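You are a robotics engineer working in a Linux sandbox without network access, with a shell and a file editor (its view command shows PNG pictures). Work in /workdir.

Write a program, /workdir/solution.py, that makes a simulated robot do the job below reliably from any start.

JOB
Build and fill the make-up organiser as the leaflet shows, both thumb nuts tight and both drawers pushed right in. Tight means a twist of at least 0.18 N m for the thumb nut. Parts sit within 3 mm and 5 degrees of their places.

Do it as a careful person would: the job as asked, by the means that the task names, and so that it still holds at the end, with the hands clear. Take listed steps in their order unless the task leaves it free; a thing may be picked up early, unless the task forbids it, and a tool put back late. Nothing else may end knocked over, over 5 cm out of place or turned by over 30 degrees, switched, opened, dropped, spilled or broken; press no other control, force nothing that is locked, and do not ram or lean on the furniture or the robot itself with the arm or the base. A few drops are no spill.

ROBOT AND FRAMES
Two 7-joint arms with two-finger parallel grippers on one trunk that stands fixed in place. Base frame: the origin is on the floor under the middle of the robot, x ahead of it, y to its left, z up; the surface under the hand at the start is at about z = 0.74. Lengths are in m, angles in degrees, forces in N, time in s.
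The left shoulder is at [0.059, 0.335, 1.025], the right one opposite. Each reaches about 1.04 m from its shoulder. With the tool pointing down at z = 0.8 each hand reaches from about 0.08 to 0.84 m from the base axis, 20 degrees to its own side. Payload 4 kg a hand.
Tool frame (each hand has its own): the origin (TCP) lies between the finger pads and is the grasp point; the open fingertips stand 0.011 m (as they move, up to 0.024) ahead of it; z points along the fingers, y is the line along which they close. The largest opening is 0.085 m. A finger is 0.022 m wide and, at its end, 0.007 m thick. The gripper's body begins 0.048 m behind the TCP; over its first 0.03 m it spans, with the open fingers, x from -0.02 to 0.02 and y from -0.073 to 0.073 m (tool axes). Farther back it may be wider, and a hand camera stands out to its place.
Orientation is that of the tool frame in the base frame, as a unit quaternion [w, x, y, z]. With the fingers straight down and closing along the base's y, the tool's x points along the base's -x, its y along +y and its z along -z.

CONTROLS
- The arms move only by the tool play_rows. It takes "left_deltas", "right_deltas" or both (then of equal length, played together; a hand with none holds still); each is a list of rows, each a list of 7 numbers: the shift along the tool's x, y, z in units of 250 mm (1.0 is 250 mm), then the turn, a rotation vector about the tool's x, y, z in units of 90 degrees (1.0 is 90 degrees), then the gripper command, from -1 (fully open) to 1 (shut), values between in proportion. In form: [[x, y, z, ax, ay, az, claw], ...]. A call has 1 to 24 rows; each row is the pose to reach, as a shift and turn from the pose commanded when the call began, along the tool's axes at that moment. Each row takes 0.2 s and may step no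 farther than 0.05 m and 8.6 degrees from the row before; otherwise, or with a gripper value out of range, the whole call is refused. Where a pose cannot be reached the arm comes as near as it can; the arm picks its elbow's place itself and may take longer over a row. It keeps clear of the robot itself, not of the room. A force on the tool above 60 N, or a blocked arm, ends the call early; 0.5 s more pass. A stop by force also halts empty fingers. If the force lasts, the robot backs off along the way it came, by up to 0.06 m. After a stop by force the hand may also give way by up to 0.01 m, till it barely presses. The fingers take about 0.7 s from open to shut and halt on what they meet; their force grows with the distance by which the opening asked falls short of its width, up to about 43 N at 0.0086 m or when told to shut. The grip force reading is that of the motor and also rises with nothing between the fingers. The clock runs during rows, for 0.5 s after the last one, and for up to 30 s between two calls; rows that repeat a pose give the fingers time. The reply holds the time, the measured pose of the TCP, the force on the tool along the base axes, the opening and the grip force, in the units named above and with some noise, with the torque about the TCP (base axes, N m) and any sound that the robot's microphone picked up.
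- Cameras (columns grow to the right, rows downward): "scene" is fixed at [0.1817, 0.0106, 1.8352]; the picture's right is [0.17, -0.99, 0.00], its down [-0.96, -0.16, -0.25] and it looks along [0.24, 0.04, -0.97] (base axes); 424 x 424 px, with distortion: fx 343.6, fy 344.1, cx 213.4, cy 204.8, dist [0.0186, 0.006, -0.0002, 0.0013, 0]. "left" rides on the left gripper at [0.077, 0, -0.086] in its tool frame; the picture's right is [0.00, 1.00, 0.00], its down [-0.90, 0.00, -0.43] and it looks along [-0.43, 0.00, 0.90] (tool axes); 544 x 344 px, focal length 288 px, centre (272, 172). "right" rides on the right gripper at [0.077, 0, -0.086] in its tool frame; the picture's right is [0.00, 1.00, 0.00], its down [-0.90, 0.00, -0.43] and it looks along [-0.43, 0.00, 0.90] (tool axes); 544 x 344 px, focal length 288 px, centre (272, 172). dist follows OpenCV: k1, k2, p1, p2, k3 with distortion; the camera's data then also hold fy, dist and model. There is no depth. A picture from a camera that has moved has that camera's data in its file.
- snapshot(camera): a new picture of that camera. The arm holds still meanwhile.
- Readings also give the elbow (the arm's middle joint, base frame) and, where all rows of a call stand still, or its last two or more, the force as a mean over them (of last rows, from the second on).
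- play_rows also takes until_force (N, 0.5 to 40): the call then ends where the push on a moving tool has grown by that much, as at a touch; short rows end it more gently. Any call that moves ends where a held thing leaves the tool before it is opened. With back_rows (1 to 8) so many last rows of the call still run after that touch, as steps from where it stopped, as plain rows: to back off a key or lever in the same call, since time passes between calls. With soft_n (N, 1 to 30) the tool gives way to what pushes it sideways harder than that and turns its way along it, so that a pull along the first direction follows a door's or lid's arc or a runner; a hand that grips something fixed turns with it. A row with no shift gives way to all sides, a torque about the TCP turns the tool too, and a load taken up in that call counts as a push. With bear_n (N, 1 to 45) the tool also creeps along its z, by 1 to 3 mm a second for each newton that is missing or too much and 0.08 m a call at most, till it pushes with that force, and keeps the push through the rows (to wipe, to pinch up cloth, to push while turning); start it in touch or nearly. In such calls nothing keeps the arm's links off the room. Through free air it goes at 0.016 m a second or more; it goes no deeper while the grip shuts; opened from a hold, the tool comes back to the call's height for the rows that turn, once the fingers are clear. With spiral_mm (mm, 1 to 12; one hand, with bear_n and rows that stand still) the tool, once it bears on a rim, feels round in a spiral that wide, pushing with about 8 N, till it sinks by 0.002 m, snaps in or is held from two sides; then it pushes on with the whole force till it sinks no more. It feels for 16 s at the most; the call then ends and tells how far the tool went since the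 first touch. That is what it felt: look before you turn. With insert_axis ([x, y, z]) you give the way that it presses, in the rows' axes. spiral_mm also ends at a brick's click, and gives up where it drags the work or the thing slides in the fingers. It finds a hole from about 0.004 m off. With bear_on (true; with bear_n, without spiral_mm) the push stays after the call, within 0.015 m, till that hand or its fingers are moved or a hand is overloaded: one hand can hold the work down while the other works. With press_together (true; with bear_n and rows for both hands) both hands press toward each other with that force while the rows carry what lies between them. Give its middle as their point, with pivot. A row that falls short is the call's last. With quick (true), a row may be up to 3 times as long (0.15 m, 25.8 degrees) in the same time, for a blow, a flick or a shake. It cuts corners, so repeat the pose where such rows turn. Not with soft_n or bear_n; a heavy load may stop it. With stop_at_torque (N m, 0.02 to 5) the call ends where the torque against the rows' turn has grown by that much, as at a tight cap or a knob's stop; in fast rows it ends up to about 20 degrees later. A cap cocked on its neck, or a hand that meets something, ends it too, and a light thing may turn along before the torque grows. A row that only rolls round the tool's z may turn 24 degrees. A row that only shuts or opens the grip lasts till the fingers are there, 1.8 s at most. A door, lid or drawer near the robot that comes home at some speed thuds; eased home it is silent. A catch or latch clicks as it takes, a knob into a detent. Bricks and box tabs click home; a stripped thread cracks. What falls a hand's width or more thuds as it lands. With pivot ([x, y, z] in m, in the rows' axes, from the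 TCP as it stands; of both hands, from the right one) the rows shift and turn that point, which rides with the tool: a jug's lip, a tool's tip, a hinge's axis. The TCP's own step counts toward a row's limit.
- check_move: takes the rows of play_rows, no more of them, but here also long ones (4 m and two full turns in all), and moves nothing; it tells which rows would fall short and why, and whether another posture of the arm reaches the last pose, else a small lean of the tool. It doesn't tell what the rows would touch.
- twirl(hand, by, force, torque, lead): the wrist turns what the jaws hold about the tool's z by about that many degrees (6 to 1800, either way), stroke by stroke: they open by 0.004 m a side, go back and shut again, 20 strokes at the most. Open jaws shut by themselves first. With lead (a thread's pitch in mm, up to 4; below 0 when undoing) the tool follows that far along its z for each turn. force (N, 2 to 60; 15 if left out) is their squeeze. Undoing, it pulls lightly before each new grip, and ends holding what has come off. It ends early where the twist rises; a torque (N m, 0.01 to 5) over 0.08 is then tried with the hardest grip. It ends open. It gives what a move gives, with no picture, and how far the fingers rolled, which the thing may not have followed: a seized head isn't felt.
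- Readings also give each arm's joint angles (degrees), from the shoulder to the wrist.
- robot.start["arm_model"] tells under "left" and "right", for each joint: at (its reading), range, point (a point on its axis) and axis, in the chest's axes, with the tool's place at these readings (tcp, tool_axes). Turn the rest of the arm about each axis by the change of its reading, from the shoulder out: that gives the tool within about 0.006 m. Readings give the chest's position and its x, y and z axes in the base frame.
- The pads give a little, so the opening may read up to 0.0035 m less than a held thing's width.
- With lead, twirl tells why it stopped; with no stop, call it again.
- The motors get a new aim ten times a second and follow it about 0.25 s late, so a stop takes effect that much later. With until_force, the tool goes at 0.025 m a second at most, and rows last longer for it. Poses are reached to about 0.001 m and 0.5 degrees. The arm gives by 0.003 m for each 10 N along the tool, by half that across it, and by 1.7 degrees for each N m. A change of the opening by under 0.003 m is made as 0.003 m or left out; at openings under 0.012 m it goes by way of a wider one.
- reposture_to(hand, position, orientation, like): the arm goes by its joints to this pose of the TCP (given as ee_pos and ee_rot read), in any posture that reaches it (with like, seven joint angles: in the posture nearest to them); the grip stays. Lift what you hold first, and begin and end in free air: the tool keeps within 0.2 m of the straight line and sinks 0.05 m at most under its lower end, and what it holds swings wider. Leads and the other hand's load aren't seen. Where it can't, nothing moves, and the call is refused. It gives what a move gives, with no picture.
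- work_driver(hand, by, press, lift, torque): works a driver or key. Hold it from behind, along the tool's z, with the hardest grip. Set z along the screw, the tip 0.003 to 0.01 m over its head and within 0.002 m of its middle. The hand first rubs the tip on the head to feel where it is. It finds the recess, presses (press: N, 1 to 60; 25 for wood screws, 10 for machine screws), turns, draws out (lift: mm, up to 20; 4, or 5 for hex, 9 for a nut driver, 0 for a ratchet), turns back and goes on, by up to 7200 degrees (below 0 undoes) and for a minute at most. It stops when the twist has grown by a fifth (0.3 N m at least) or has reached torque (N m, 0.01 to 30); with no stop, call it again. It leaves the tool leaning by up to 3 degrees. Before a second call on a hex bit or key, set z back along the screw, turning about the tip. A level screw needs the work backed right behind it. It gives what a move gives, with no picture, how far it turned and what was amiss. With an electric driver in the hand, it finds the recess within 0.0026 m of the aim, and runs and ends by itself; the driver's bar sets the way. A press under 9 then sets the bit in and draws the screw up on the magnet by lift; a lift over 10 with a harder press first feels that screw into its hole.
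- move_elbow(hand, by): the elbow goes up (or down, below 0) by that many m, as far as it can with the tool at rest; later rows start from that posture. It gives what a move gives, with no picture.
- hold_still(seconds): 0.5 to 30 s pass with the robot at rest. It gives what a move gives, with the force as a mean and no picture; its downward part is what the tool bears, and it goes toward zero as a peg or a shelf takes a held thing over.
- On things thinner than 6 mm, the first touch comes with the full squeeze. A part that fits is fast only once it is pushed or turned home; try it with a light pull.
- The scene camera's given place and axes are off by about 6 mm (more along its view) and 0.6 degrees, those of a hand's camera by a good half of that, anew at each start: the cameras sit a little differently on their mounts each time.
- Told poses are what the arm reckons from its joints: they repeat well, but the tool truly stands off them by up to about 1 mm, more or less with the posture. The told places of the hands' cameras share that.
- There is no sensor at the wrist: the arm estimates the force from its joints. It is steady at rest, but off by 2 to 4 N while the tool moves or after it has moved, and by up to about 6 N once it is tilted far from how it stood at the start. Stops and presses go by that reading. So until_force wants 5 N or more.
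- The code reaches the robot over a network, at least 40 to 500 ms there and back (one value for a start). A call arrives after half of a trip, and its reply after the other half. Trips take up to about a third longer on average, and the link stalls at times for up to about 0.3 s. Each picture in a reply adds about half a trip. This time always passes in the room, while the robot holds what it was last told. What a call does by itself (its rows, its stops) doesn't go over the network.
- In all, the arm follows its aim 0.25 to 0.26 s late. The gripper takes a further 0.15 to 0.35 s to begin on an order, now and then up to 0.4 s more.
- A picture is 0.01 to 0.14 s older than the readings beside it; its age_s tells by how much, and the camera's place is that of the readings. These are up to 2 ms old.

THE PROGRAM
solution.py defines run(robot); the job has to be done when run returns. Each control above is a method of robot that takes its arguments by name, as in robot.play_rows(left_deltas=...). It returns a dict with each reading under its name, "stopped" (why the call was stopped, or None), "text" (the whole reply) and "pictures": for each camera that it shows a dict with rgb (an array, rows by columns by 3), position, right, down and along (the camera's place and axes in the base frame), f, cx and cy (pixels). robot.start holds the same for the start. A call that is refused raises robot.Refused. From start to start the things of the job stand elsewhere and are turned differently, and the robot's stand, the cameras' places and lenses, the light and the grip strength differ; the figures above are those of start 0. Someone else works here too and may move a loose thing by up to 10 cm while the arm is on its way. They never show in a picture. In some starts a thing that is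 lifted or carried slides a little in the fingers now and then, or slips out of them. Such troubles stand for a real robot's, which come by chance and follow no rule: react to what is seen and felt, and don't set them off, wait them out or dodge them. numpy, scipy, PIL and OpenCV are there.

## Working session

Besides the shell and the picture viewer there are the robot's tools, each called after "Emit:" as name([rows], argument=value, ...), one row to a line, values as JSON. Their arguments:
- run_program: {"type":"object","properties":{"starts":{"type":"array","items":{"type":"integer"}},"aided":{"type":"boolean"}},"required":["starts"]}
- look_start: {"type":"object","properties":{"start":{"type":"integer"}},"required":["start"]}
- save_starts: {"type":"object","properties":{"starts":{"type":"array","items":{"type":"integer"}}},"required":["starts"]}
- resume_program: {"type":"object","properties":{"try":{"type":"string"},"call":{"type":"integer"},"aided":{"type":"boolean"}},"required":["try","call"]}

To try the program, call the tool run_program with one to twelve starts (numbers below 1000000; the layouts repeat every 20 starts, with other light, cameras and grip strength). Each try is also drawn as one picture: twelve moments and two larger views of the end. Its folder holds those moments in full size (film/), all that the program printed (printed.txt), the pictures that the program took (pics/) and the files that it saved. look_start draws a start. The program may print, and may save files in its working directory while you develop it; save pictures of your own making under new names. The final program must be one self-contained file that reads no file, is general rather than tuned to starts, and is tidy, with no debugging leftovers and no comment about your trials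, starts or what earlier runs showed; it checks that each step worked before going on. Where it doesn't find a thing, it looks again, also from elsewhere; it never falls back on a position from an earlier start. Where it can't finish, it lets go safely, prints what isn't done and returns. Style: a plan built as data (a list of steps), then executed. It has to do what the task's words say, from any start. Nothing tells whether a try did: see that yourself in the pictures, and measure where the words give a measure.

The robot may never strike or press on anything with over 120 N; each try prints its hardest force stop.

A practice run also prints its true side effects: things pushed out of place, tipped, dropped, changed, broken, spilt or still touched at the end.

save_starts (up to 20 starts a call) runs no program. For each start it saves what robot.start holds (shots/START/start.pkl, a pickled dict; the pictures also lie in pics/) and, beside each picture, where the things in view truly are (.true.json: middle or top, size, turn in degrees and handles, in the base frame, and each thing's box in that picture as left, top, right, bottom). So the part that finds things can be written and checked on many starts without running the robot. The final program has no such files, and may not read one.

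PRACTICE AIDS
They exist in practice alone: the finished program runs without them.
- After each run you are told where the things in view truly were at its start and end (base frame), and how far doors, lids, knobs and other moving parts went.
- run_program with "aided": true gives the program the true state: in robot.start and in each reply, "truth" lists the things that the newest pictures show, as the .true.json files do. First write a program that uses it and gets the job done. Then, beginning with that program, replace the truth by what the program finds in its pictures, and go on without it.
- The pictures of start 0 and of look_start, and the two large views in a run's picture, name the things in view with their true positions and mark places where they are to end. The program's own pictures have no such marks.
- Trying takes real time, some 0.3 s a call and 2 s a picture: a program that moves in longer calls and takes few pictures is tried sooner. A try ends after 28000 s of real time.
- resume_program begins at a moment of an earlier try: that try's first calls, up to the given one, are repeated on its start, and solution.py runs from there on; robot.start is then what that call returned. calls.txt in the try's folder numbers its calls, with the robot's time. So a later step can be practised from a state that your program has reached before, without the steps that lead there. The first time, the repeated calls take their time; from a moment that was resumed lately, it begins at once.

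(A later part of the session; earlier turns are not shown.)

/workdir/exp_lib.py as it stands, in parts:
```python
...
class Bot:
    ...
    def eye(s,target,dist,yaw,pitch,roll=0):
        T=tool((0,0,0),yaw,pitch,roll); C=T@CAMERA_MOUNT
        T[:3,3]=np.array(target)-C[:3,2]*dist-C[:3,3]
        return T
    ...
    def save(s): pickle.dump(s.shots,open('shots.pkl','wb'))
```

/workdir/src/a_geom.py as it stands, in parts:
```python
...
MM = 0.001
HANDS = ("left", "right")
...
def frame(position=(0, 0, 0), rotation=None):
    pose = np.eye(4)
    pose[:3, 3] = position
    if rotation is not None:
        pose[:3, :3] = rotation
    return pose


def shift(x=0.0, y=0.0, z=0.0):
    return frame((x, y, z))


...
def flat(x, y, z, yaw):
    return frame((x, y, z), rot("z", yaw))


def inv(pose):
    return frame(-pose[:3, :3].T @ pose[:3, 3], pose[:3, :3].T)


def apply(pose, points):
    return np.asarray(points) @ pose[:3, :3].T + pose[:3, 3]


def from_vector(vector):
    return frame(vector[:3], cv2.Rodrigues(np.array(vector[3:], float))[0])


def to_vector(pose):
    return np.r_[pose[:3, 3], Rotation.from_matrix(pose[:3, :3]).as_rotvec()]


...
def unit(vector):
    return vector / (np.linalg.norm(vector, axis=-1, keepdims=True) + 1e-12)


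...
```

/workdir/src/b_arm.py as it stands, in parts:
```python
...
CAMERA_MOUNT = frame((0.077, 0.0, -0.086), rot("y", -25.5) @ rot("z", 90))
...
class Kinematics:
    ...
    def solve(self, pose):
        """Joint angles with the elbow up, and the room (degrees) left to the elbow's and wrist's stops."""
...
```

View /workdir/tmp/m.png

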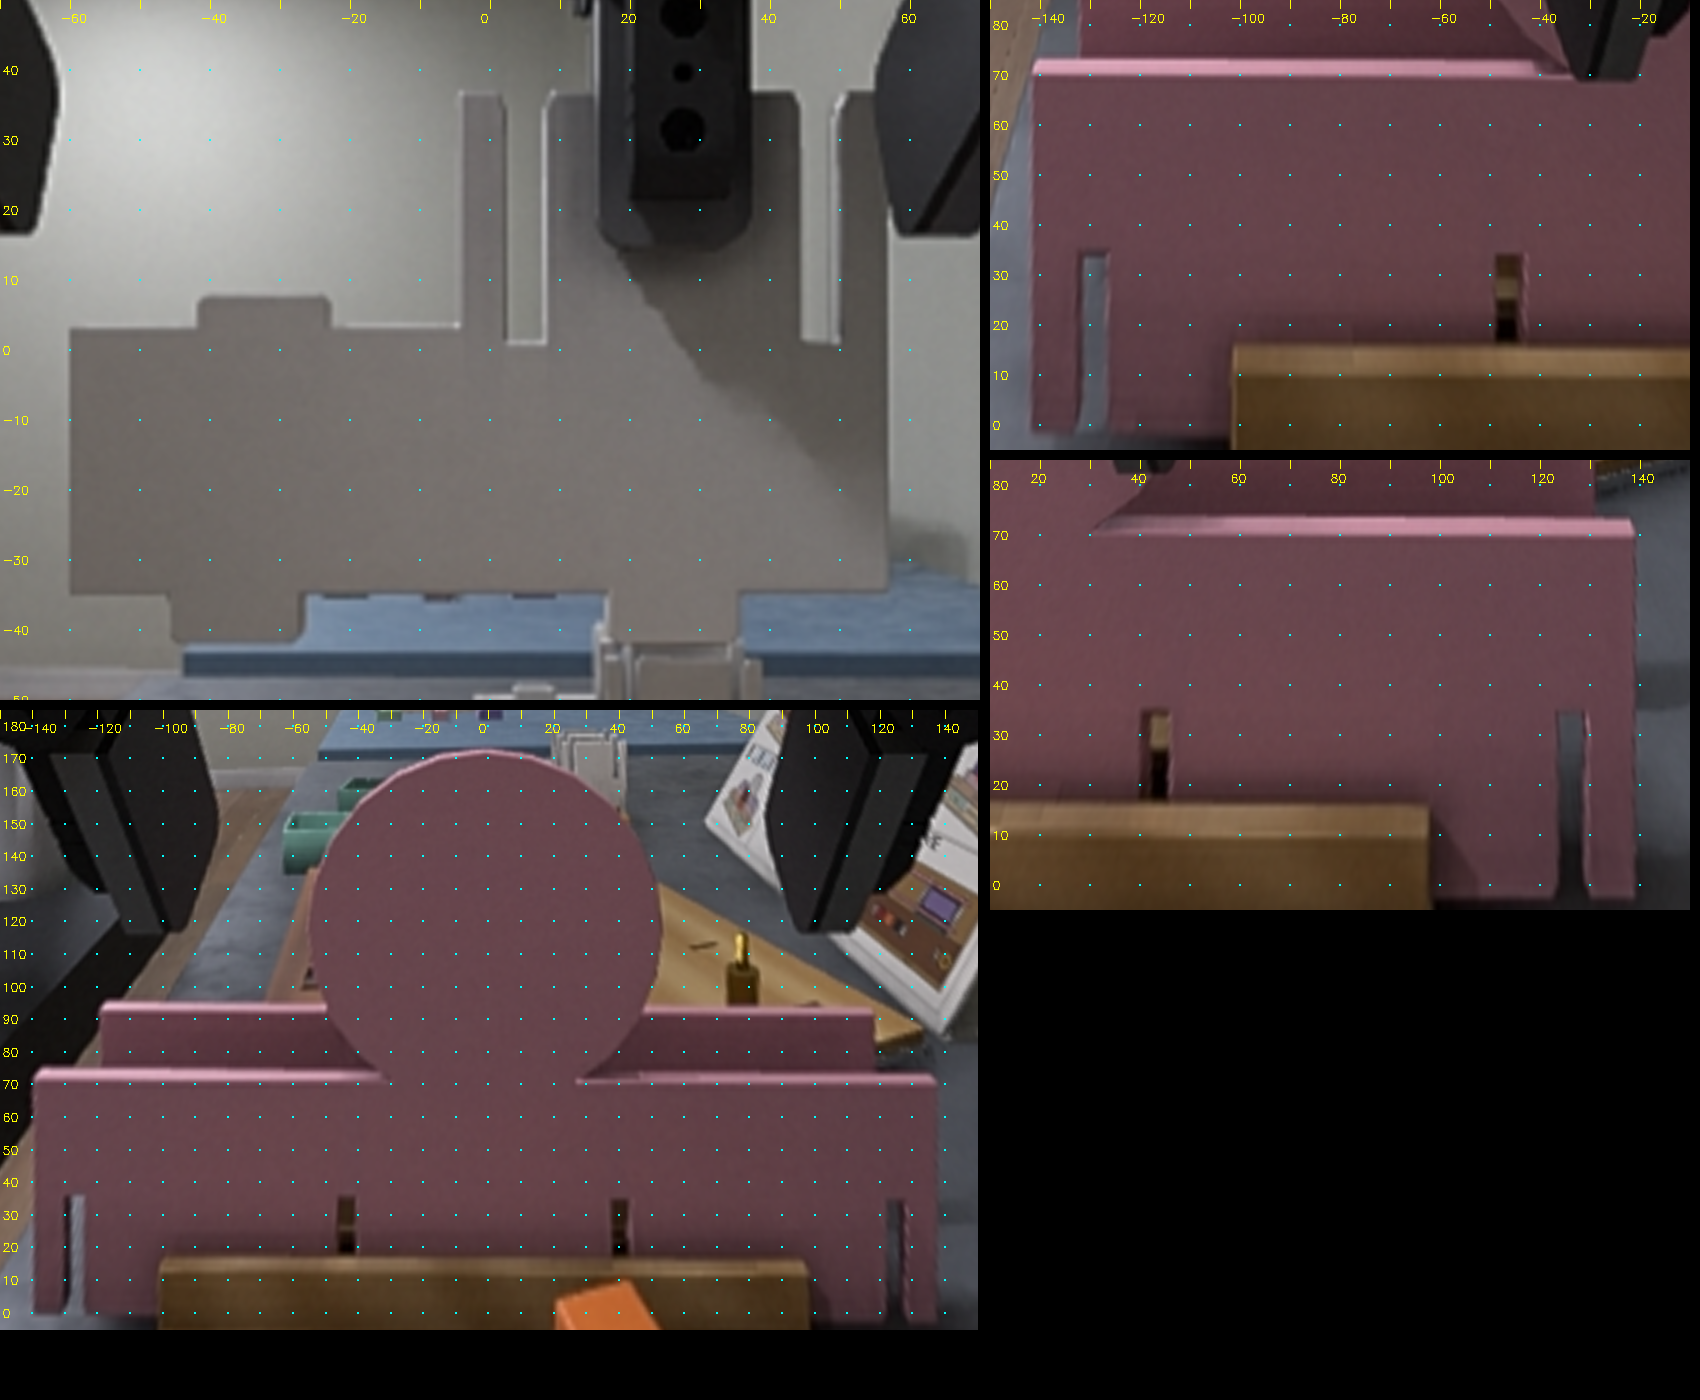

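```bash
cd /workdir/src && cat > c_shapes.py <<'E'


# ---------------------------------------------------------------- the parts (sizes in mm)

class Shape:
    """A part as boxes that it fills, and as points on the edges that show in pictures."""

    def __init__(self, boxes, lines=(), rings=(), rods=()):
        self.boxes = np.array(boxes, float).reshape(-1, 3, 2) * MM
        self.low, self.high = self.boxes[:, :, 0].min(0), self.boxes[:, :, 1].max(0)
        self.rods = list(rods)
        self.lines = list(lines)
        points, tangents, groups = [np.zeros((0, 3))], [np.zeros((0, 3))], [np.zeros(0, int)]
        for start, end in self.lines:
            start, end = np.array(start, float), np.array(end, float)
            length = np.linalg.norm(end - start)
            count = int(np.clip(length / 2, 2, 12 + length / 8))
            along = np.linspace(1.4, length - 1.4, count) / length
            points.append(start + along[:, None] * (end - start))
            tangents.append(np.tile((end - start) / length, (count, 1)))
            groups.append(np.full(count, len(groups)))
        for centre, axis, radius in rings:
            first, second = np.eye(3)[(axis + 1) % 3], np.eye(3)[(axis + 2) % 3]
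            count = 4 * int(np.clip(radius, 3, 20))
            angle = (np.arange(count)[:, None] + 0.5) * 2 * np.pi / count
            points.append(centre + radius * (np.cos(angle) * first + np.sin(angle) * second))
            tangents.append(np.cos(angle) * second - np.sin(angle) * first)
            groups.append(100 + 8 * len(groups) + np.arange(count) * 4 // count)
        self.points = np.vstack(points) * MM
        self.tangents = np.vstack(tangents)
        self.groups = np.concatenate(groups)

    def edges(self, eye):
        """Edge points, their directions and the edge that each is on, with the rods' outlines from `eye`."""
        points, tangents, groups = [self.points], [self.tangents], [self.groups]
        for index, (start, end, radius) in enumerate(self.rods):
            start, end = np.array(start) * MM, np.array(end) * MM
            axis = unit(end - start)
            toward = (eye - start) - (eye - start) @ axis * axis
            lean = radius * MM / max(np.linalg.norm(toward), 1e-6)
            if lean > 0.4:
                continue
            spine = start + np.linspace(0.12, 0.88, 8)[:, None] * (end - start)
            for side in (-1, 1):
                out = lean * unit(toward) + side * np.sqrt(1 - lean ** 2) * np.cross(axis, unit(toward))
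                points.append(spine + radius * MM * out)
                tangents.append(np.tile(axis, (8, 1)))
                groups.append(np.full(8, 2000 + 4 * index + side))
        return np.vstack(points), np.vstack(tangents), np.concatenate(groups)

    def surface(self, pitch=0.006):
        """Points all over the part's boxes."""
        clouds = []
        for box in self.boxes:
            axes = [np.linspace(low, high, max(2, int(np.ceil((high - low) / pitch)) + 1)) for low, high in box]
            cloud = np.stack(np.meshgrid(*axes), -1).reshape(-1, 3)
            clouds.append(cloud[((cloud == box[:, 0]) | (cloud == box[:, 1])).any(1)])
        return np.vstack(clouds)


def span(middle, width):
    return middle - width / 2, middle + width / 2


def loop(corners):
    return list(zip(corners, corners[1:] + corners[:1]))


def level_loop(x, y, width, depth, z, inset=0.0):
    """The four sides of a level rectangle, less `inset` at each rounded corner."""
    (x0, x1), (y0, y1) = span(x, width), span(y, depth)
    return ([((x0 + inset, side, z), (x1 - inset, side, z)) for side in (y0, y1)]
            + [((side, y0 + inset, z), (side, y1 - inset, z)) for side in (x0, x1)])


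def sheet(outline, axis, thickness):
    """The edges of a sheet that stands across `axis`, cut to an outline of (along, z) corners."""
    def place(corner, across):
        return (across, *corner) if axis == 0 else (corner[0], across, corner[1])
    faces = [[place(corner, side * thickness / 2) for corner in outline] for side in (-1, 1)]
    return loop(faces[0]) + loop(faces[1]) + list(zip(*faces))


def round_boxes(centre, axis, radius, extent):
    """Three boxes that fill most of a cylinder."""
    boxes = []
    for angle in np.radians((20, 45, 70)):
        box = [extent] * 3
        box[(axis + 1) % 3] = span(centre[(axis + 1) % 3], 2 * radius * np.cos(angle))
        box[(axis + 2) % 3] = span(centre[(axis + 2) % 3], 2 * radius * np.sin(angle))
        boxes.append(box)
    return boxes


SHEET = 5.0
WALL_X = (-129.0, -43.0, 43.0, 129.0)
TAB_Y = (-36.0, 29.0)
TAB_DEPTH = 7.0
DECK_Y = -32.0
DECK_Z = 40.0
DIVIDER_Y, MIRROR_Y = 7.0, 51.0
WALL_TOP = 75.0
STUD_X, STUD_TOP = 152.0, 61.0
WELL_X = (-27.0, 0.0, 27.0)
BASE_TOP = 12.0
SLOT = (5.8, 20.8)
WELL = 19.6
DRAWER = (79.0, 59.0, 38.0)
KNOB_Z, KNOB_LENGTH = 19.0, 14.0
CUP = (78.0, 36.0, 98.0)
LIPSTICK = (18.0, 18.0, 82.0)
NUT_RADIUS, NUT_HEIGHT = 12.7, 13.0


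def base_shape():
    lines = level_loop(0, 0, 340, 140, 0)
    for x in WALL_X:
        for y in TAB_Y:
            lines += level_loop(x, y, *SLOT, 0)
    for x in WELL_X:
        lines += level_loop(x, DECK_Y, WELL, WELL, 0)
    boxes, rods = [[(-170, 170), (-70, 70), (-8, 0)]], []
    for x in (-STUD_X, STUD_X):
        boxes += round_boxes((x, DECK_Y, 0), 2, 8, (0, DECK_Z)) + [[span(x, 4), span(DECK_Y, 4), (DECK_Z, STUD_TOP)]]
        rods += [((x, DECK_Y, 4), (x, DECK_Y, DECK_Z), 8.0), ((x, DECK_Y, 46), (x, DECK_Y, STUD_TOP - 1), 3.0)]
    return Shape(boxes, lines, rods=rods)


def wall_shape():
    low, top, notch = DECK_Z, WALL_TOP, WALL_TOP / 2
    outline = [(-61, 0)]
    for y in TAB_Y:
        outline += [(y - 10, 0), (y - 10, -TAB_DEPTH), (y + 10, -TAB_DEPTH), (y + 10, 0)]
    outline += [(61, 0), (61, top)]
    for y in (MIRROR_Y, DIVIDER_Y):
        outline += [(y + 3, top), (y + 3, notch), (y - 3, notch), (y - 3, top)]
    outline += [(-3, top), (-3, low), (DECK_Y + 10, low), (DECK_Y + 10, low + 4.6),
                (DECK_Y - 10, low + 4.6), (DECK_Y - 10, low), (-61, low)]
    pieces = [((-61, 61), (0, notch)), ((-61, -3), (notch, low)), (span(DECK_Y, 20), (low, low + 4.6)),
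              ((-3, DIVIDER_Y - 3), (notch, top)), ((DIVIDER_Y + 3, MIRROR_Y - 3), (notch, top)),
              ((MIRROR_Y + 3, 61), (notch, top))] + [(span(y, 20), (-TAB_DEPTH, 0)) for y in TAB_Y]
    return Shape([[span(0, SHEET), y, z] for y, z in pieces], sheet(outline, 0, SHEET))


def panel_shape(disc):
    top, notch = WALL_TOP, WALL_TOP / 2
    outline, cuts = [(-142, top), (-142, 0)], [-142]
    for x in WALL_X:
        outline += [(x - 3, 0), (x - 3, notch), (x + 3, notch), (x + 3, 0)]
        cuts += [x - 3, x + 3]
    outline += [(142, 0), (142, top)]
    cuts += [142]
    across = span(0, SHEET)
    boxes = [[(-142, 142), across, (notch, top)]] + [[x, across, (0, notch)] for x in zip(cuts[::2], cuts[1::2])]
    rings = []
    if disc:
        boxes += round_boxes((0, 0, 123), 1, 55, across)
        rings = [((0, y, 123), 1, 55.0) for y in across]
    return Shape(boxes, sheet(outline, 1, SHEET), rings)


def deck_shape():
    lines = level_loop(0, 0, 336, 57, SHEET)
    for x in WALL_X:
        lines += level_loop(x, 0, *SLOT, SHEET)
    for x in WELL_X:
        lines += level_loop(x, 0, WELL, WELL, SHEET)
    for x in (-STUD_X, STUD_X):
        lines += level_loop(x, 0, 7, 7, SHEET)
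    return Shape([[(-168, 168), (-28.5, 28.5), (0, SHEET)]], lines)


def tub_shape(size, side, knob):
    width, depth, height = size
    lines = level_loop(0, 0, width, depth, height, 4) + level_loop(0, 0, width - 2 * side, depth - 2 * side, height, 3)
    lines += level_loop(0, 0, width, depth, 0, 4)
    boxes = [[span(0, width), span(0, depth), (0, side)]]
    for sign in (-1, 1):
        boxes += [[span(sign * (width - side) / 2, side), span(0, depth), (0, height)],
                  [span(0, width), span(sign * (depth - side) / 2, side), (0, height)]]
    rods = []
    if knob:
        ends = (-depth / 2 - KNOB_LENGTH, -depth / 2)
        boxes += round_boxes((0, 0, KNOB_Z), 1, 7, ends)
        rods = [((0, ends[0], KNOB_Z), (0, ends[1], KNOB_Z), 7.0)]
    return Shape(boxes, lines, rods=rods)


def lipstick_shape():
    width, _, height = LIPSTICK
    half = width / 2
    lines = level_loop(0, 0, width, width, height, 1) + level_loop(0, 0, width, width, 0, 1)
    lines += [((x, y, 0), (x, y, height)) for x in (0.3 - half, half - 0.3) for y in (0.3 - half, half - 0.3)]
    return Shape([[span(0, width - 0.6), span(0, width - 0.6), (0, height)]], lines)


def nut_shape():
    rings = [((0, 0, NUT_HEIGHT), 2, NUT_RADIUS), ((0, 0, NUT_HEIGHT), 2, 3.0)]
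    return Shape(round_boxes((0, 0, 0), 2, NUT_RADIUS, (0, NUT_HEIGHT)), rings=rings)


def fingertip(gap):
    """How far (m) the fingertips stand ahead of the TCP at this opening."""
    return 0.0243 - 0.05715 + np.sqrt(0.05715 ** 2 - (gap / 2 - 0.0057) ** 2)


def gripper_shape(gap):
    half, tip = gap / MM / 2, fingertip(gap) / MM
    boxes = [[(-20, 20), (-40, 40), (-80, -48)], [(-40, 40), (-45, 45), (-220, -78)],
             [(40, 92), (-48, 48), (-125, -92)]]
    for side in (-1, 1):
        for x, y, z in (((-11, 11), (half, half + 7.5), (tip - 38, tip)),
                        ((-8, 8), (half + 7, half + 14), (tip - 38, tip - 7)),
                        ((-14, 14), (half + 1, half + 25), (tip - 60, tip - 37)),
                        ((-20, 20), (max(half - 16, 3), half + 16), (-75, tip - 40)),
                        ((-14, 14), (half + 20, half / 2 + 53), (-80, tip - 47))):
            boxes.append([x, sorted((side * y[0], side * y[1])), z])
    return Shape(boxes)


SHAPES = {"base": base_shape(), "wall": wall_shape(), "mirror": panel_shape(True), "divider": panel_shape(False),
          "deck": deck_shape(), "nut": nut_shape(), "drawer": tub_shape(DRAWER, 2.5, True),
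          "cup": tub_shape(CUP, 2.5, False), "lipstick": lipstick_shape()}


class Thing:
    """A part and its pose: in the base frame, or in the tool's frame while a hand holds it."""

    def __init__(self, kind, pose, colour=None, shape=None):
        self.kind, self.pose, self.colour = kind, pose, colour
        self.shape = shape or SHAPES[kind]
        self.holder = None

    def placed(self, tools):
        return tools[self.holder] @ self.pose if self.holder else self.pose
E
cat > d_fit.py <<'E'


# ---------------------------------------------------------------- fitting parts to pictures

class View:
    """A hand camera's picture, with the poses and openings of both hands when it was taken."""

    def __init__(self, picture, hand, tools, gaps, mounts):
        self.hand, self.tools, self.gaps, self.mounts = hand, tools, gaps, mounts
        self.rgb = np.asarray(picture["rgb"], np.float32)
        self.smooth = cv2.GaussianBlur(self.rgb, (0, 0), 0.7)
        self.focal = picture["f"]
        self.centre = np.array([picture["cx"], picture["cy"]]) - 0.5
        self.size = np.array(self.rgb.shape[1::-1])
        self.error = np.eye(4)
        self.grippers = {name: gripper_shape(gaps[name]) for name in HANDS}

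    def camera(self, thing=None):
        """The camera's pose; the arm's own error doesn't count for what this hand holds."""
        riding = thing is not None and thing.holder == self.hand
        return self.tools[self.hand] @ (np.eye(4) if riding else self.error) @ self.mounts[self.hand]

    def pixels(self, local):
        return self.focal * local[..., :2] / np.maximum(local[..., 2:], 1e-4) + self.centre

    def project(self, points):
        return self.pixels(apply(inv(self.camera()), points))

    def inside(self, pixels, margin=3):
        return ((pixels >= margin) & (pixels < self.size - 1 - margin)).all(-1)

    def hidden(self, points, eye, things, thing=None):
        """Which of the points lie behind a gripper or one of the things."""
        hidden = np.zeros(len(points), bool)
        blockers = [(other.placed(self.tools), other.shape, -0.0002 if other is thing else 0.0004) for other in things]
        blockers += [(self.tools[name], self.grippers[name], 0.0008 if name == self.hand else 0.01) for name in HANDS]
        for pose, shape, grow in blockers:
            back = inv(pose)
            start = apply(back, points)
            ray = apply(back, eye) - start
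            ray[np.abs(ray) < 1e-9] = 1e-9
            near = ~hidden & crosses(start, ray, np.stack([shape.low, shape.high], 1)[None], grow)
            hidden[near] = crosses(start[near], ray[near], shape.boxes, grow)
        return hidden


def crosses(start, ray, boxes, grow):
    """Whether each ray meets any of the boxes between its start and nine tenths of its length."""
    first = (boxes[None, :, :, 0] - grow - start[:, None]) / ray[:, None]
    second = (boxes[None, :, :, 1] + grow - start[:, None]) / ray[:, None]
    enter, leave = np.minimum(first, second).max(2), np.maximum(first, second).min(2)
    return ((leave > np.maximum(enter, 0.008)) & (enter < 0.9)).any(1)


def sample(image, pixels):
    shape = pixels.shape[:-1]
    flatted = pixels.reshape(-1, 2).astype(np.float32)
    padded = np.vstack([flatted, np.zeros((-len(flatted) % 256 + 256, 2), np.float32)]).reshape(-1, 256, 2)
    values = cv2.remap(image, padded, None, cv2.INTER_LINEAR, borderMode=cv2.BORDER_REPLICATE)
    return values.reshape(-1, *image.shape[2:])[:len(flatted)].reshape(*shape, *image.shape[2:])


class Sighting:
    """The edge points of one thing that one view should show, and where the picture has them."""

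    def __init__(self, thing, view, scene):
        self.thing, self.view = thing, view
        pose, camera = thing.placed(view.tools), view.camera(thing)
        self.points, self.tangents, self.groups = thing.shape.edges(apply(inv(pose), camera[:3, 3]))
        self.project()
        self.keep(view.inside(self.pixels, 4) & (self.local[:, 2] > 0.03) & (self.stretch > 0.25))
        scene = [thing] + [other for other in scene if other is not thing]
        self.keep(~view.hidden(apply(pose, self.points), camera[:3, 3], scene, thing))
        self.keep(~self.crowded())

    def keep(self, mask):
        self.points, self.tangents, self.groups = self.points[mask], self.tangents[mask], self.groups[mask]
        self.project()

    def project(self):
        view = self.view
        self.relative = inv(view.camera(self.thing)) @ self.thing.placed(view.tools)
        self.local = apply(self.relative, self.points)
        self.pixels = view.pixels(self.local)
        along = view.pixels(self.local + 1e-4 * self.tangents @ self.relative[:3, :3].T) - self.pixels
        self.stretch = np.linalg.norm(along, axis=1) * self.local[:, 2] / view.focal / 1e-4
        self.along = unit(along)
        self.normals = self.along[:, ::-1] * (1, -1)

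    def crowded(self):
        """Points with another edge so close beside them that the two blur into one."""
        step = self.pixels[None] - self.pixels[:, None]
        across = np.abs(np.einsum("ijk,ik->ij", step, self.normals))
        beside = np.abs(np.einsum("ijk,ik->ij", step, self.along)) < 7
        parallel = np.abs(self.along @ self.along.T) > 0.95
        return ((across > 0.35) & (across < 2.6) & beside & parallel & (self.groups[:, None] != self.groups)).any(1)

    def search(self, radius):
        """Look along each point's normal for the likeliest edge within `radius` pixels."""
        offsets = np.arange(-radius - 1, radius + 1.01, 0.5)
        grid = (self.pixels[:, None, None] + offsets[None, :, None, None] * self.normals[:, None, None]
                + np.array([-1.0, 0, 1.0])[None, None, :, None] * self.along[:, None, None])
        profile = sample(self.view.smooth, grid).mean(2)
        contrast = (np.linalg.norm(profile[:, 2:] - profile[:, :-2], axis=2)
                    / np.sqrt(np.linalg.norm(profile[:, 1:-1], axis=2) + 40))
        middle, before, after = contrast[:, 1:-1], contrast[:, :-2], contrast[:, 2:]
        peaks = (middle >= before) & (middle > after) & (middle > 0.3)
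        merit = peaks * np.sqrt(middle) * np.exp(-0.5 * (offsets[2:-2] / (0.7 * radius)) ** 2)
        best = (np.arange(len(merit)), merit.argmax(1))
        bend = np.minimum(before[best] + after[best] - 2 * middle[best], -1e-6)
        found = offsets[2:-2][best[1]] + 0.25 * (before[best] - after[best]) / bend
        self.strength = np.where(peaks[best], np.minimum(middle[best] / 1.2, 1.0), 0.0)
        self.found = self.pixels + np.where(peaks[best], found, 0)[:, None] * self.normals

    def misses(self):
        self.project()
        return ((self.found - self.pixels) * self.normals).sum(1)

    def slopes(self, origin):
        """How each point's picture moves along its normal with a twist in the frame `origin` (camera axes)."""
        depth = self.local[:, 2]
        gradient = self.view.focal / depth[:, None] * np.c_[self.normals, -(self.normals * self.local[:, :2]).sum(1) / depth]
        gradient, points = gradient @ origin[:3, :3], apply(inv(origin), self.local)
        return np.hstack([gradient, np.cross(points, gradient)])


def spread(x, y, z, about_x, about_y, about_z):
    """Standard deviations of a pose, given in mm and degrees."""
    return np.r_[np.array([x, y, z]) * MM, np.radians([about_x, about_y, about_z])]


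STANDING = spread(20, 20, 1.0, 0.15, 0.15, 20)
ARM_ERROR = spread(0.3, 0.3, 0.3, 0.04, 0.04, 0.04)
MOUNT_ERROR = spread(3, 3, 3, 0.4, 0.4, 0.4)
FIXED = spread(0.001, 0.001, 0.001, 0.0001, 0.0001, 0.0001)


def fit(freedom, views, scene, radii=(5, 3, 2, 1.5), calibrate=False, priors=None):
    """Move things (thing: standard deviations) till their edges lie on those in the views.

    The last view is taken as true, the others may be off by the arm's error. With `calibrate`
    the cameras' mounts move too. Gives for each thing the share of its edge points that were found.
    """
    things = list(freedom)
    hands = sorted({view.hand for view in views}) if calibrate else []
    mounts = views[0].mounts
    for view in views:
        view.error = np.eye(4)
    loose = views if calibrate else views[:-1]
    blocks = things + loose + hands
    origins = [(priors or {}).get(thing, thing.pose) for thing in things] + [np.eye(4)] * len(loose) + [CAMERA_MOUNT] * len(hands)
    stiffness = np.concatenate([freedom[thing] for thing in things] + [ARM_ERROR] * len(loose) + [MOUNT_ERROR] * len(hands)) ** -2.0
    for radius in radii:
        sightings = [Sighting(thing, view, scene) for thing in things for view in views]
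        sightings = [sighting for sighting in sightings if len(sighting.points)]
        for sighting in sightings:
            sighting.search(radius)
        for scale in radius * np.array([1.0, 0.6, 0.4, 0.3]):
            poses = [thing.pose for thing in things] + [view.error for view in loose] + [mounts[hand] for hand in hands]
            normal = np.diag(stiffness)
            pull = -stiffness * np.concatenate([to_vector(inv(origin) @ pose) for origin, pose in zip(origins, poses)])
            for sighting in sightings:
                thing, view, misses = sighting.thing, sighting.view, sighting.misses()
                columns = {blocks.index(thing): sighting.slopes(sighting.relative)}
                if view in loose and thing.holder != view.hand:
                    columns[blocks.index(view)] = -sighting.slopes(inv(mounts[view.hand]))
                if calibrate:
                    columns[blocks.index(view.hand)] = -sighting.slopes(np.eye(4))
                weights = sighting.strength / (1 + (misses / scale) ** 2) ** 2
                weights /= 0.3 ** 2 + 0.12 ** 2 * np.bincount(sighting.groups, weights)[sighting.groups]
                slopes = np.hstack(list(columns.values()))
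                index = np.concatenate([np.arange(6 * block, 6 * block + 6) for block in columns])
                normal[np.ix_(index, index)] += slopes.T @ (slopes * weights[:, None])
                pull[index] += slopes.T @ (weights * misses)
            steps = [from_vector(step) for step in np.linalg.solve(normal, pull).reshape(-1, 6)]
            for block, step in zip(blocks, steps):
                if isinstance(block, Thing):
                    block.pose = block.pose @ step
                elif isinstance(block, View):
                    block.error = block.error @ step
                else:
                    mounts[block] = mounts[block] @ step
    shares = {}
    for thing in things:
        hits = [(np.abs(s.misses()) < 1.0) & (s.strength > 0) for s in sightings if s.thing is thing]
        hits = np.concatenate(hits + [np.zeros(0)])
        shares[thing] = hits.sum() / max(len(hits), 15)
    return shares
E
cd ..; cat > devlib.py <<'E'
import glob,pickle,sys,time
from PIL import Image
for f in sorted(glob.glob('/workdir/src/[a-y]_*.py')): exec(compile(open(f).read(),f,'exec'),globals())
np.set_printoptions(precision=3,suppress=True,linewidth=180)
def quat_R(q): return Rotation.from_quat([q[1],q[2],q[3],q[0]]).as_matrix()
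def load(run): return pickle.load(open(glob.glob(f'/workdir/runs/{run}*')[0]+'/shots.pkl','rb'))
def camT(p):
    return frame(p['position'],Rotation.from_matrix(np.array([p['right'],p['down'],p['along']]).T).as_matrix())
def toolT(r,h): return frame(r[h+'_ee_pos'],quat_R(r[h+'_ee_rot']))
def told_mounts(S):
    M={}
    for h in HANDS:
        v=[to_vector(inv(CAMERA_MOUNT)@inv(toolT(s['read'],h))@camT(s)) for s in S if s['hand']==h]
        if v: M[h]=CAMERA_MOUNT@from_vector(np.mean(v,0))
    return M
def mkviews(S,M,mounts):
    V=[]
    for s in S:
        h=s['hand']
        if h+'_ee_pos' in s['read']:
            tools={k:toolT(s['read'],k) for k in HANDS}; gaps={k:s['read'][k+'_finger_gap'] for k in HANDS}
        else:
            tools={k:shift(0,0,3) for k in HANDS}; gaps={k:0.085 for k in HANDS}
        tools[h]=camT(s)@inv(M[h]); V.append(View(s,h,tools,gaps,mounts))
    return V
def mmdeg(T): v=to_vector(T); return np.r_[v[:3]*1000,np.degrees(v[3:])]
def draw(view,things,scene=(),z=3,crop=True,found=True):
    im=cv2.resize(view.rgb.astype(np.uint8),None,fx=z,fy=z,interpolation=cv2.INTER_CUBIC); allp=[]
    for t in things:
        s=Sighting(t,view,list(scene)+[o for o in things if o not in scene])
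        if not len(s.points): continue
        s.search(2); m=s.misses(); allp.append(s.pixels)
        for p,a,e,st in zip(s.pixels,s.along,m,s.strength):
            c=(0,255,0) if st>0 and abs(e)<0.5 else (255,255,0) if st>0 and abs(e)<1 else (255,0,0)
            p0=((p-a*0.7+.5)*z-.5)*16;p1=((p+a*0.7+.5)*z-.5)*16
            cv2.line(im,tuple(int(x) for x in p0),tuple(int(x) for x in p1),c,1,cv2.LINE_AA,4)
    if crop and allp:
        P=np.vstack(allp); lo=np.maximum(P.min(0)-15,0).astype(int)*z; hi=(P.max(0)+15).astype(int)*z
        im=im[lo[1]:hi[1],lo[0]:hi[0]]
    return im[::-1,::-1]
def sheet_out(ims,out='/workdir/tmp/m.png',W=1700):
    x=y=0;rh=0;pos=[]
    for i in ims:
        if x+i.shape[1]>W and x>0: x=0;y+=rh+4;rh=0
        pos.append((x,y));x+=i.shape[1]+4;rh=max(rh,i.shape[0])
    C=Image.new('RGB',(W,y+rh))
    for i,p in zip(ims,pos): C.paste(Image.fromarray(np.ascontiguousarray(i)),p)
    C.save(out)
E
cat > t1.py <<'E'
from devlib import *
S=load('004'); M=told_mounts(S)
for h in HANDS:
    v=np.array([mmdeg(inv(CAMERA_MOUNT)@inv(toolT(s['read'],h))@camT(s)) for s in S if s['hand']==h]); print(h,v.mean(0),v.std(0))
mounts={h:CAMERA_MOUNT.copy() for h in HANDS}
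V=mkviews(S,M,mounts)
base=Thing('base',flat(.516,.152,.752,-72))
vs=V[:8]+[V[15]]
t=time.time()
print(fit({base:spread(20,20,5,.15,.15,20)},vs,[],radii=(10,8,5,3,2,1.5,1.5),calibrate=True),time.time()-t)
print('base',mmdeg(base.pose),'mount',mmdeg(mounts['left']@inv(CAMERA_MOUNT)), (mounts['left'][:3,3]-CAMERA_MOUNT[:3,3])*1000)
for v in vs: print(mmdeg(v.error))
sheet_out([draw(V[i],[base]) for i in (0,4)])
E
python3 t1.py
```

```text
left [0.785 0.571 0.021 0.012 0.022 0.043] [0.588 0.539 0.396 0.053 0.07  0.058]
right [-0.294  0.246 -0.356  0.047 -0.038 -0.013] [0.267 0.292 0.247 0.061 0.104 0.066]
{<devlib.Thing object at 0x7fa196934c20>: np.float64(0.8960666840323)} 0.6491861343383789
base [516.086 151.111 750.188  -0.255   0.053 -72.458] mount [ 2.765  0.665 -0.537 -0.262  0.035  0.018] [ 2.713  0.296 -0.583]
[-0.026 -0.187  0.153  0.017 -0.01  -0.024]
[-0.087 -0.     0.004 -0.002 -0.026  0.031]
[ 0.098  0.045 -0.177  0.008  0.033  0.03 ]
[-0.19   0.129 -0.206 -0.013  0.01   0.074]
[ 0.108 -0.035  0.13   0.014 -0.013 -0.021]
[ 0.003  0.061  0.02   0.005  0.012 -0.054]
[ 0.133  0.042 -0.162 -0.027  0.03  -0.02 ]
[ 0.052  0.018  0.138 -0.001 -0.003 -0.009]
[-0.065 -0.07   0.094 -0.003 -0.034 -0.005]
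```

View /workdir/tmp/m.png

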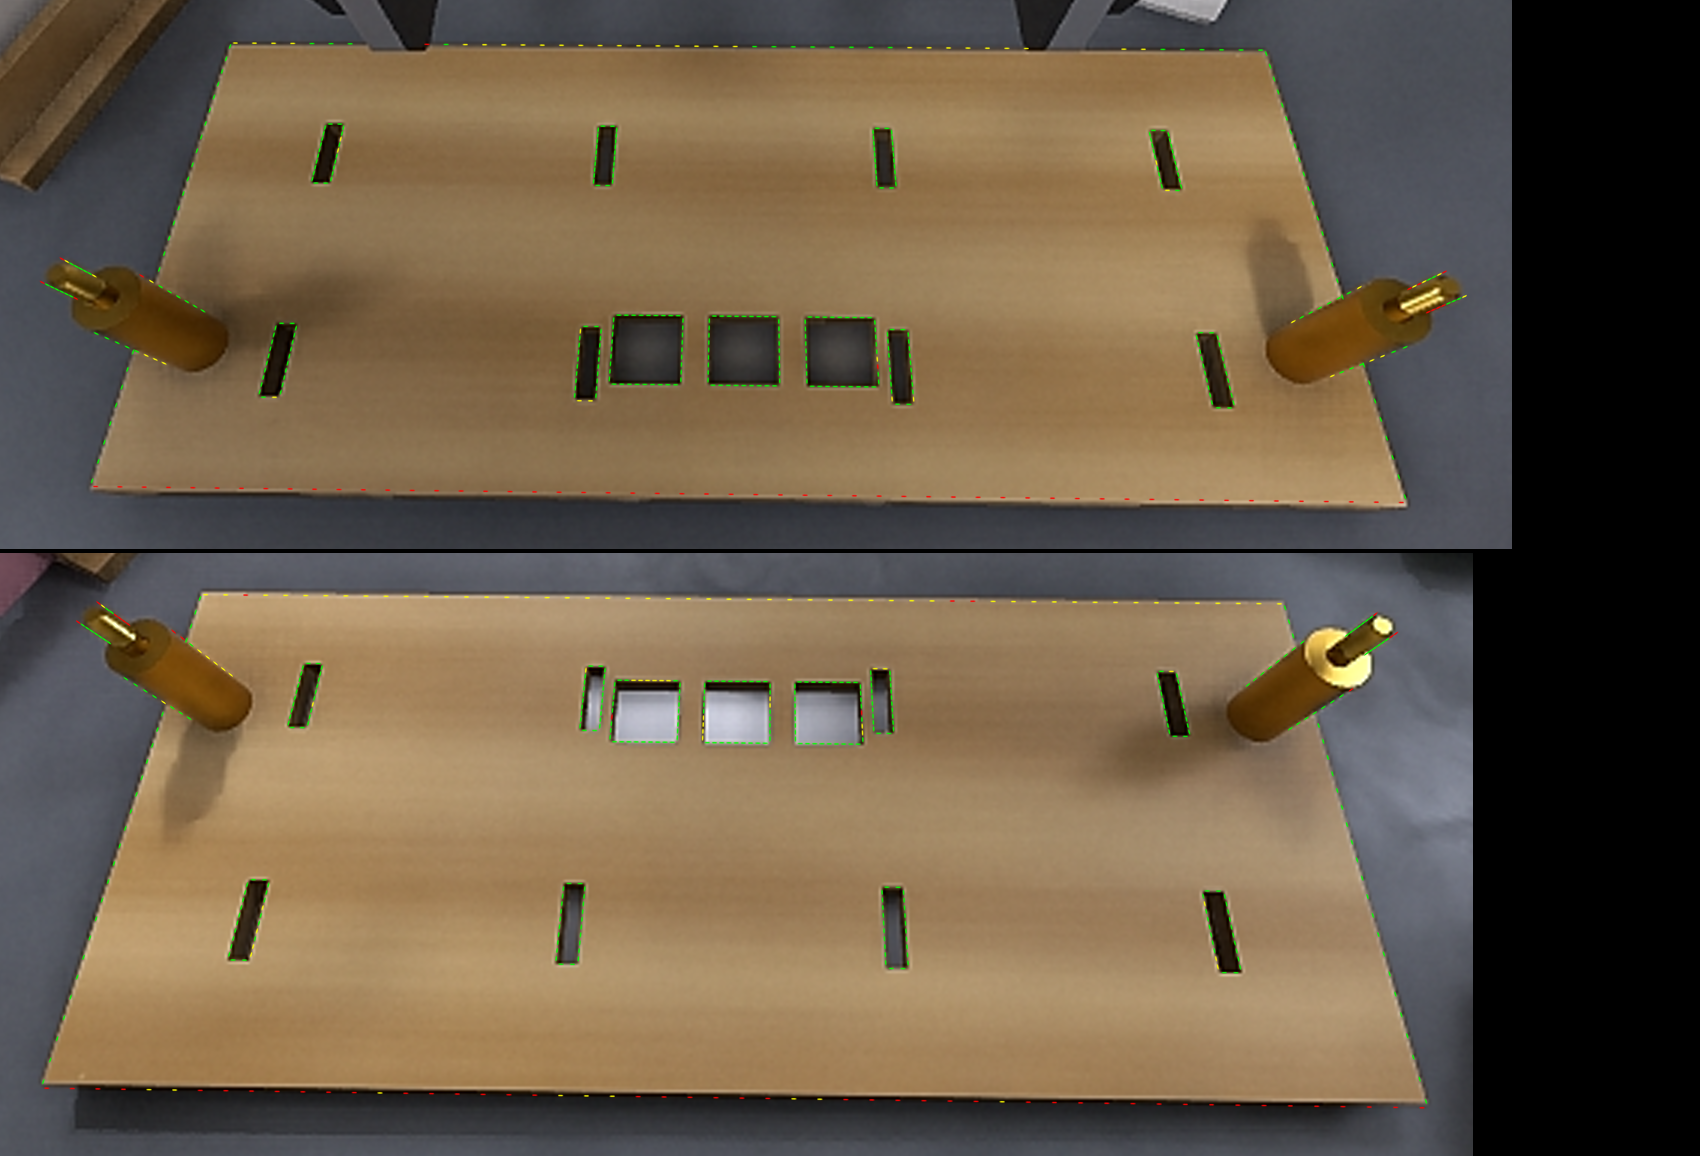

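```bash
cd /workdir; cat > t2.py <<'E'
from devlib import *
S=load('004')
for i,s in enumerate(S):
    h=s['hand'];T=toolT(s['read'],h); C=camT(s)@inv(CAMERA_MOUNT)
    print(i,h,s['tag'],'world',(C[:3,3]-T[:3,3])*1000,'tool',mmdeg(inv(T)@C),s['read'][h+'_joint angles'])
E
python3 t2.py
```

```text
0 left spin world [-0.43  -1.16  -0.186] tool [ 0.774 -0.966  0.183 -0.042  0.067  0.098] [20.1, 30.7, -2.8, 93.7, 1.9, 55.5, 138.2]
1 left spin world [-0.165 -1.157  0.006] tool [ 1.105 -0.38  -0.003 -0.014  0.049  0.1  ] [27.7, 30.5, 8.9, 94.2, -5.5, 55.6, 100.2]
2 left spin world [-0.179 -0.997  0.445] tool [ 0.893  0.481 -0.441  0.091  0.08   0.129] [35.6, 31.6, 21.2, 94.0, -13.3, 57.1, 62.1]
3 left spin world [ 0.814 -0.95   0.941] tool [ 1.157  0.471 -0.943 -0.1    0.071 -0.093] [42.5, 32.9, 31.6, 94.5, -19.4, 58.2, 22.5]
4 left spin world [-0.522 -1.011  0.382] tool [-0.812  0.797 -0.381 -0.052 -0.007  0.07 ] [49.4, 35.4, 43.7, 94.8, -27.4, 60.8, -15.7]
5 left spin world [-0.165 -0.714  0.193] tool [-0.709  0.181 -0.196  0.028 -0.026 -0.027] [55.9, 39.5, 55.7, 95.0, -35.2, 64.8, -53.4]
6 left spin world [-0.26  -1.378  0.155] tool [-1.228 -0.678 -0.159  0.069 -0.052  0.186] [60.2, 44.6, 66.6, 94.9, -43.1, 70.2, -92.0]
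7 left step world [-0.746 -0.996 -0.047] tool [-1.018  0.715  0.051 -0.059 -0.036 -0.057] [52.6, 36.7, 42.7, 102.0, -30.4, 53.6, -14.8]
8 left step world [-0.526 -1.121  0.243] tool [-0.851  0.901 -0.241 -0.057 -0.029  0.051] [52.6, 36.8, 42.7, 102.0, -30.4, 53.6, -14.9]
9 left step world [-0.528 -1.112  0.242] tool [-0.85   0.891 -0.24  -0.052 -0.028  0.052] [52.6, 36.8, 42.7, 102.0, -30.4, 53.6, -14.9]
10 left step world [-0.526 -1.121  0.243] tool [-0.851  0.901 -0.241 -0.057 -0.029  0.051] [52.6, 36.8, 42.7, 102.0, -30.4, 53.6, -14.9]
11 left step world [-0.526 -1.121  0.243] tool [-0.851  0.901 -0.241 -0.057 -0.029  0.051] [52.6, 36.8, 42.7, 102.0, -30.4, 53.6, -14.9]
12 left step world [-0.528 -1.119  0.244] tool [-0.852  0.898 -0.241 -0.058 -0.029  0.054] [52.6, 36.8, 42.7, 102.0, -30.4, 53.6, -14.9]
13 left step world [-0.527 -1.116  0.242] tool [-0.85   0.895 -0.24  -0.055 -0.028  0.052] [52.6, 36.8, 42.7, 102.0, -30.4, 53.6, -14.9]
14 left step world [-0.722 -1.265  0.452] tool [-1.08   0.979 -0.448 -0.08  -0.035 -0.088] [52.6, 36.7, 42.8, 101.9, -30.3, 53.8, -15.0]
15 left jaw world [-0.487 -1.311  0.021] tool [-0.87   1.095 -0.019 -0.136  0.062 -0.017] [46.0, 43.4, 38.4, 99.8, -34.4, 49.4, -10.0]
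16 left jaw world [-0.346 -1.322  0.289] tool [-0.739  1.15  -0.285 -0.02  -0.009 -0.019] [46.1, 43.3, 38.4, 100.1, -34.5, 49.1, -9.9]
17 left jaw world [-0.245 -1.328  0.39 ] tool [-0.646  1.187 -0.386 -0.041  0.103 -0.02 ] [46.1, 43.3, 38.4, 100.1, -34.5, 49.1, -9.9]
18 left jaw world [-0.245 -1.328  0.39 ] tool [-0.646  1.187 -0.386 -0.041  0.103 -0.02 ] [46.1, 43.3, 38.4, 100.1, -34.5, 49.1, -9.9]
19 left jaw world [-0.348 -1.332  0.394] tool [-0.744  1.16  -0.39  -0.023 -0.013 -0.023] [46.1, 43.3, 38.4, 100.1, -34.5, 49.1, -9.9]
20 left prewall world [-0.538 -1.035  0.192] tool [-0.5    1.054 -0.19   0.15   0.004  0.03 ] [16.2, 37.0, 38.6, 89.9, -25.2, 62.1, 30.8]
21 left prewall world [-0.829 -1.242 -0.216] tool [-0.783  1.272  0.215 -0.072  0.129  0.019] [14.9, 40.7, 36.1, 93.3, -27.6, 55.3, 32.7]
22 left prewall world [-0.626 -2.114 -0.117] tool [-0.55   2.136  0.113 -0.056  0.015  0.02 ] [14.7, 42.6, 35.9, 94.3, -29.6, 52.9, 34.3]
23 left held world [-0.399 -1.051  0.139] tool [-0.37   1.062 -0.141 -0.053  0.047  0.002] [14.8, 42.5, 36.0, 94.4, -29.7, 52.9, 33.9]
24 left held world [-0.594 -1.249 -0.037] tool [-0.549  1.27   0.033 -0.081 -0.011  0.024] [16.5, 35.2, 38.8, 88.4, -23.5, 64.5, 29.4]
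25 left held world [-0.745 -1.327  0.274] tool [-0.744  1.328 -0.269 -0.138 -0.06   0.146] [52.4, 31.7, 41.5, 82.7, -21.5, 73.5, -9.0]
26 right wallside world [ 0.11  -0.348  0.415] tool [-0.139 -0.108 -0.524  0.136 -0.038 -0.015] [-1.0, 31.2, -17.8, 107.9, -65.3, 49.6, -55.0]
27 right wallside world [-0.009 -0.28   0.109] tool [ 0.022  0.009 -0.3   -0.047  0.112  0.023] [-4.7, 39.4, -22.9, 110.5, -77.6, 49.7, -38.1]
28 right wallside world [0.382 0.013 0.232] tool [-0.214 -0.383 -0.085 -0.135  0.101  0.035] [-4.2, 39.0, -24.9, 116.9, -84.6, 46.6, -30.3]
29 right panel world [ 0.574 -0.119 -0.028] tool [ 0.065 -0.583 -0.01   0.07   0.106  0.053] [-23.7, 16.3, -2.2, 121.7, -39.3, 59.1, -48.7]
30 right panel world [ 0.492 -0.62   0.082] tool [ 0.475 -0.558 -0.31   0.002 -0.014 -0.085] [-4.4, 12.5, -12.6, 142.4, -50.4, 28.2, -58.5]
31 right panel world [ 0.51  -0.274  0.953] tool [-0.201 -0.532 -0.959  0.212  0.013  0.015] [0.0, 31.1, -4.8, 107.4, -33.8, 42.6, -74.3]
```

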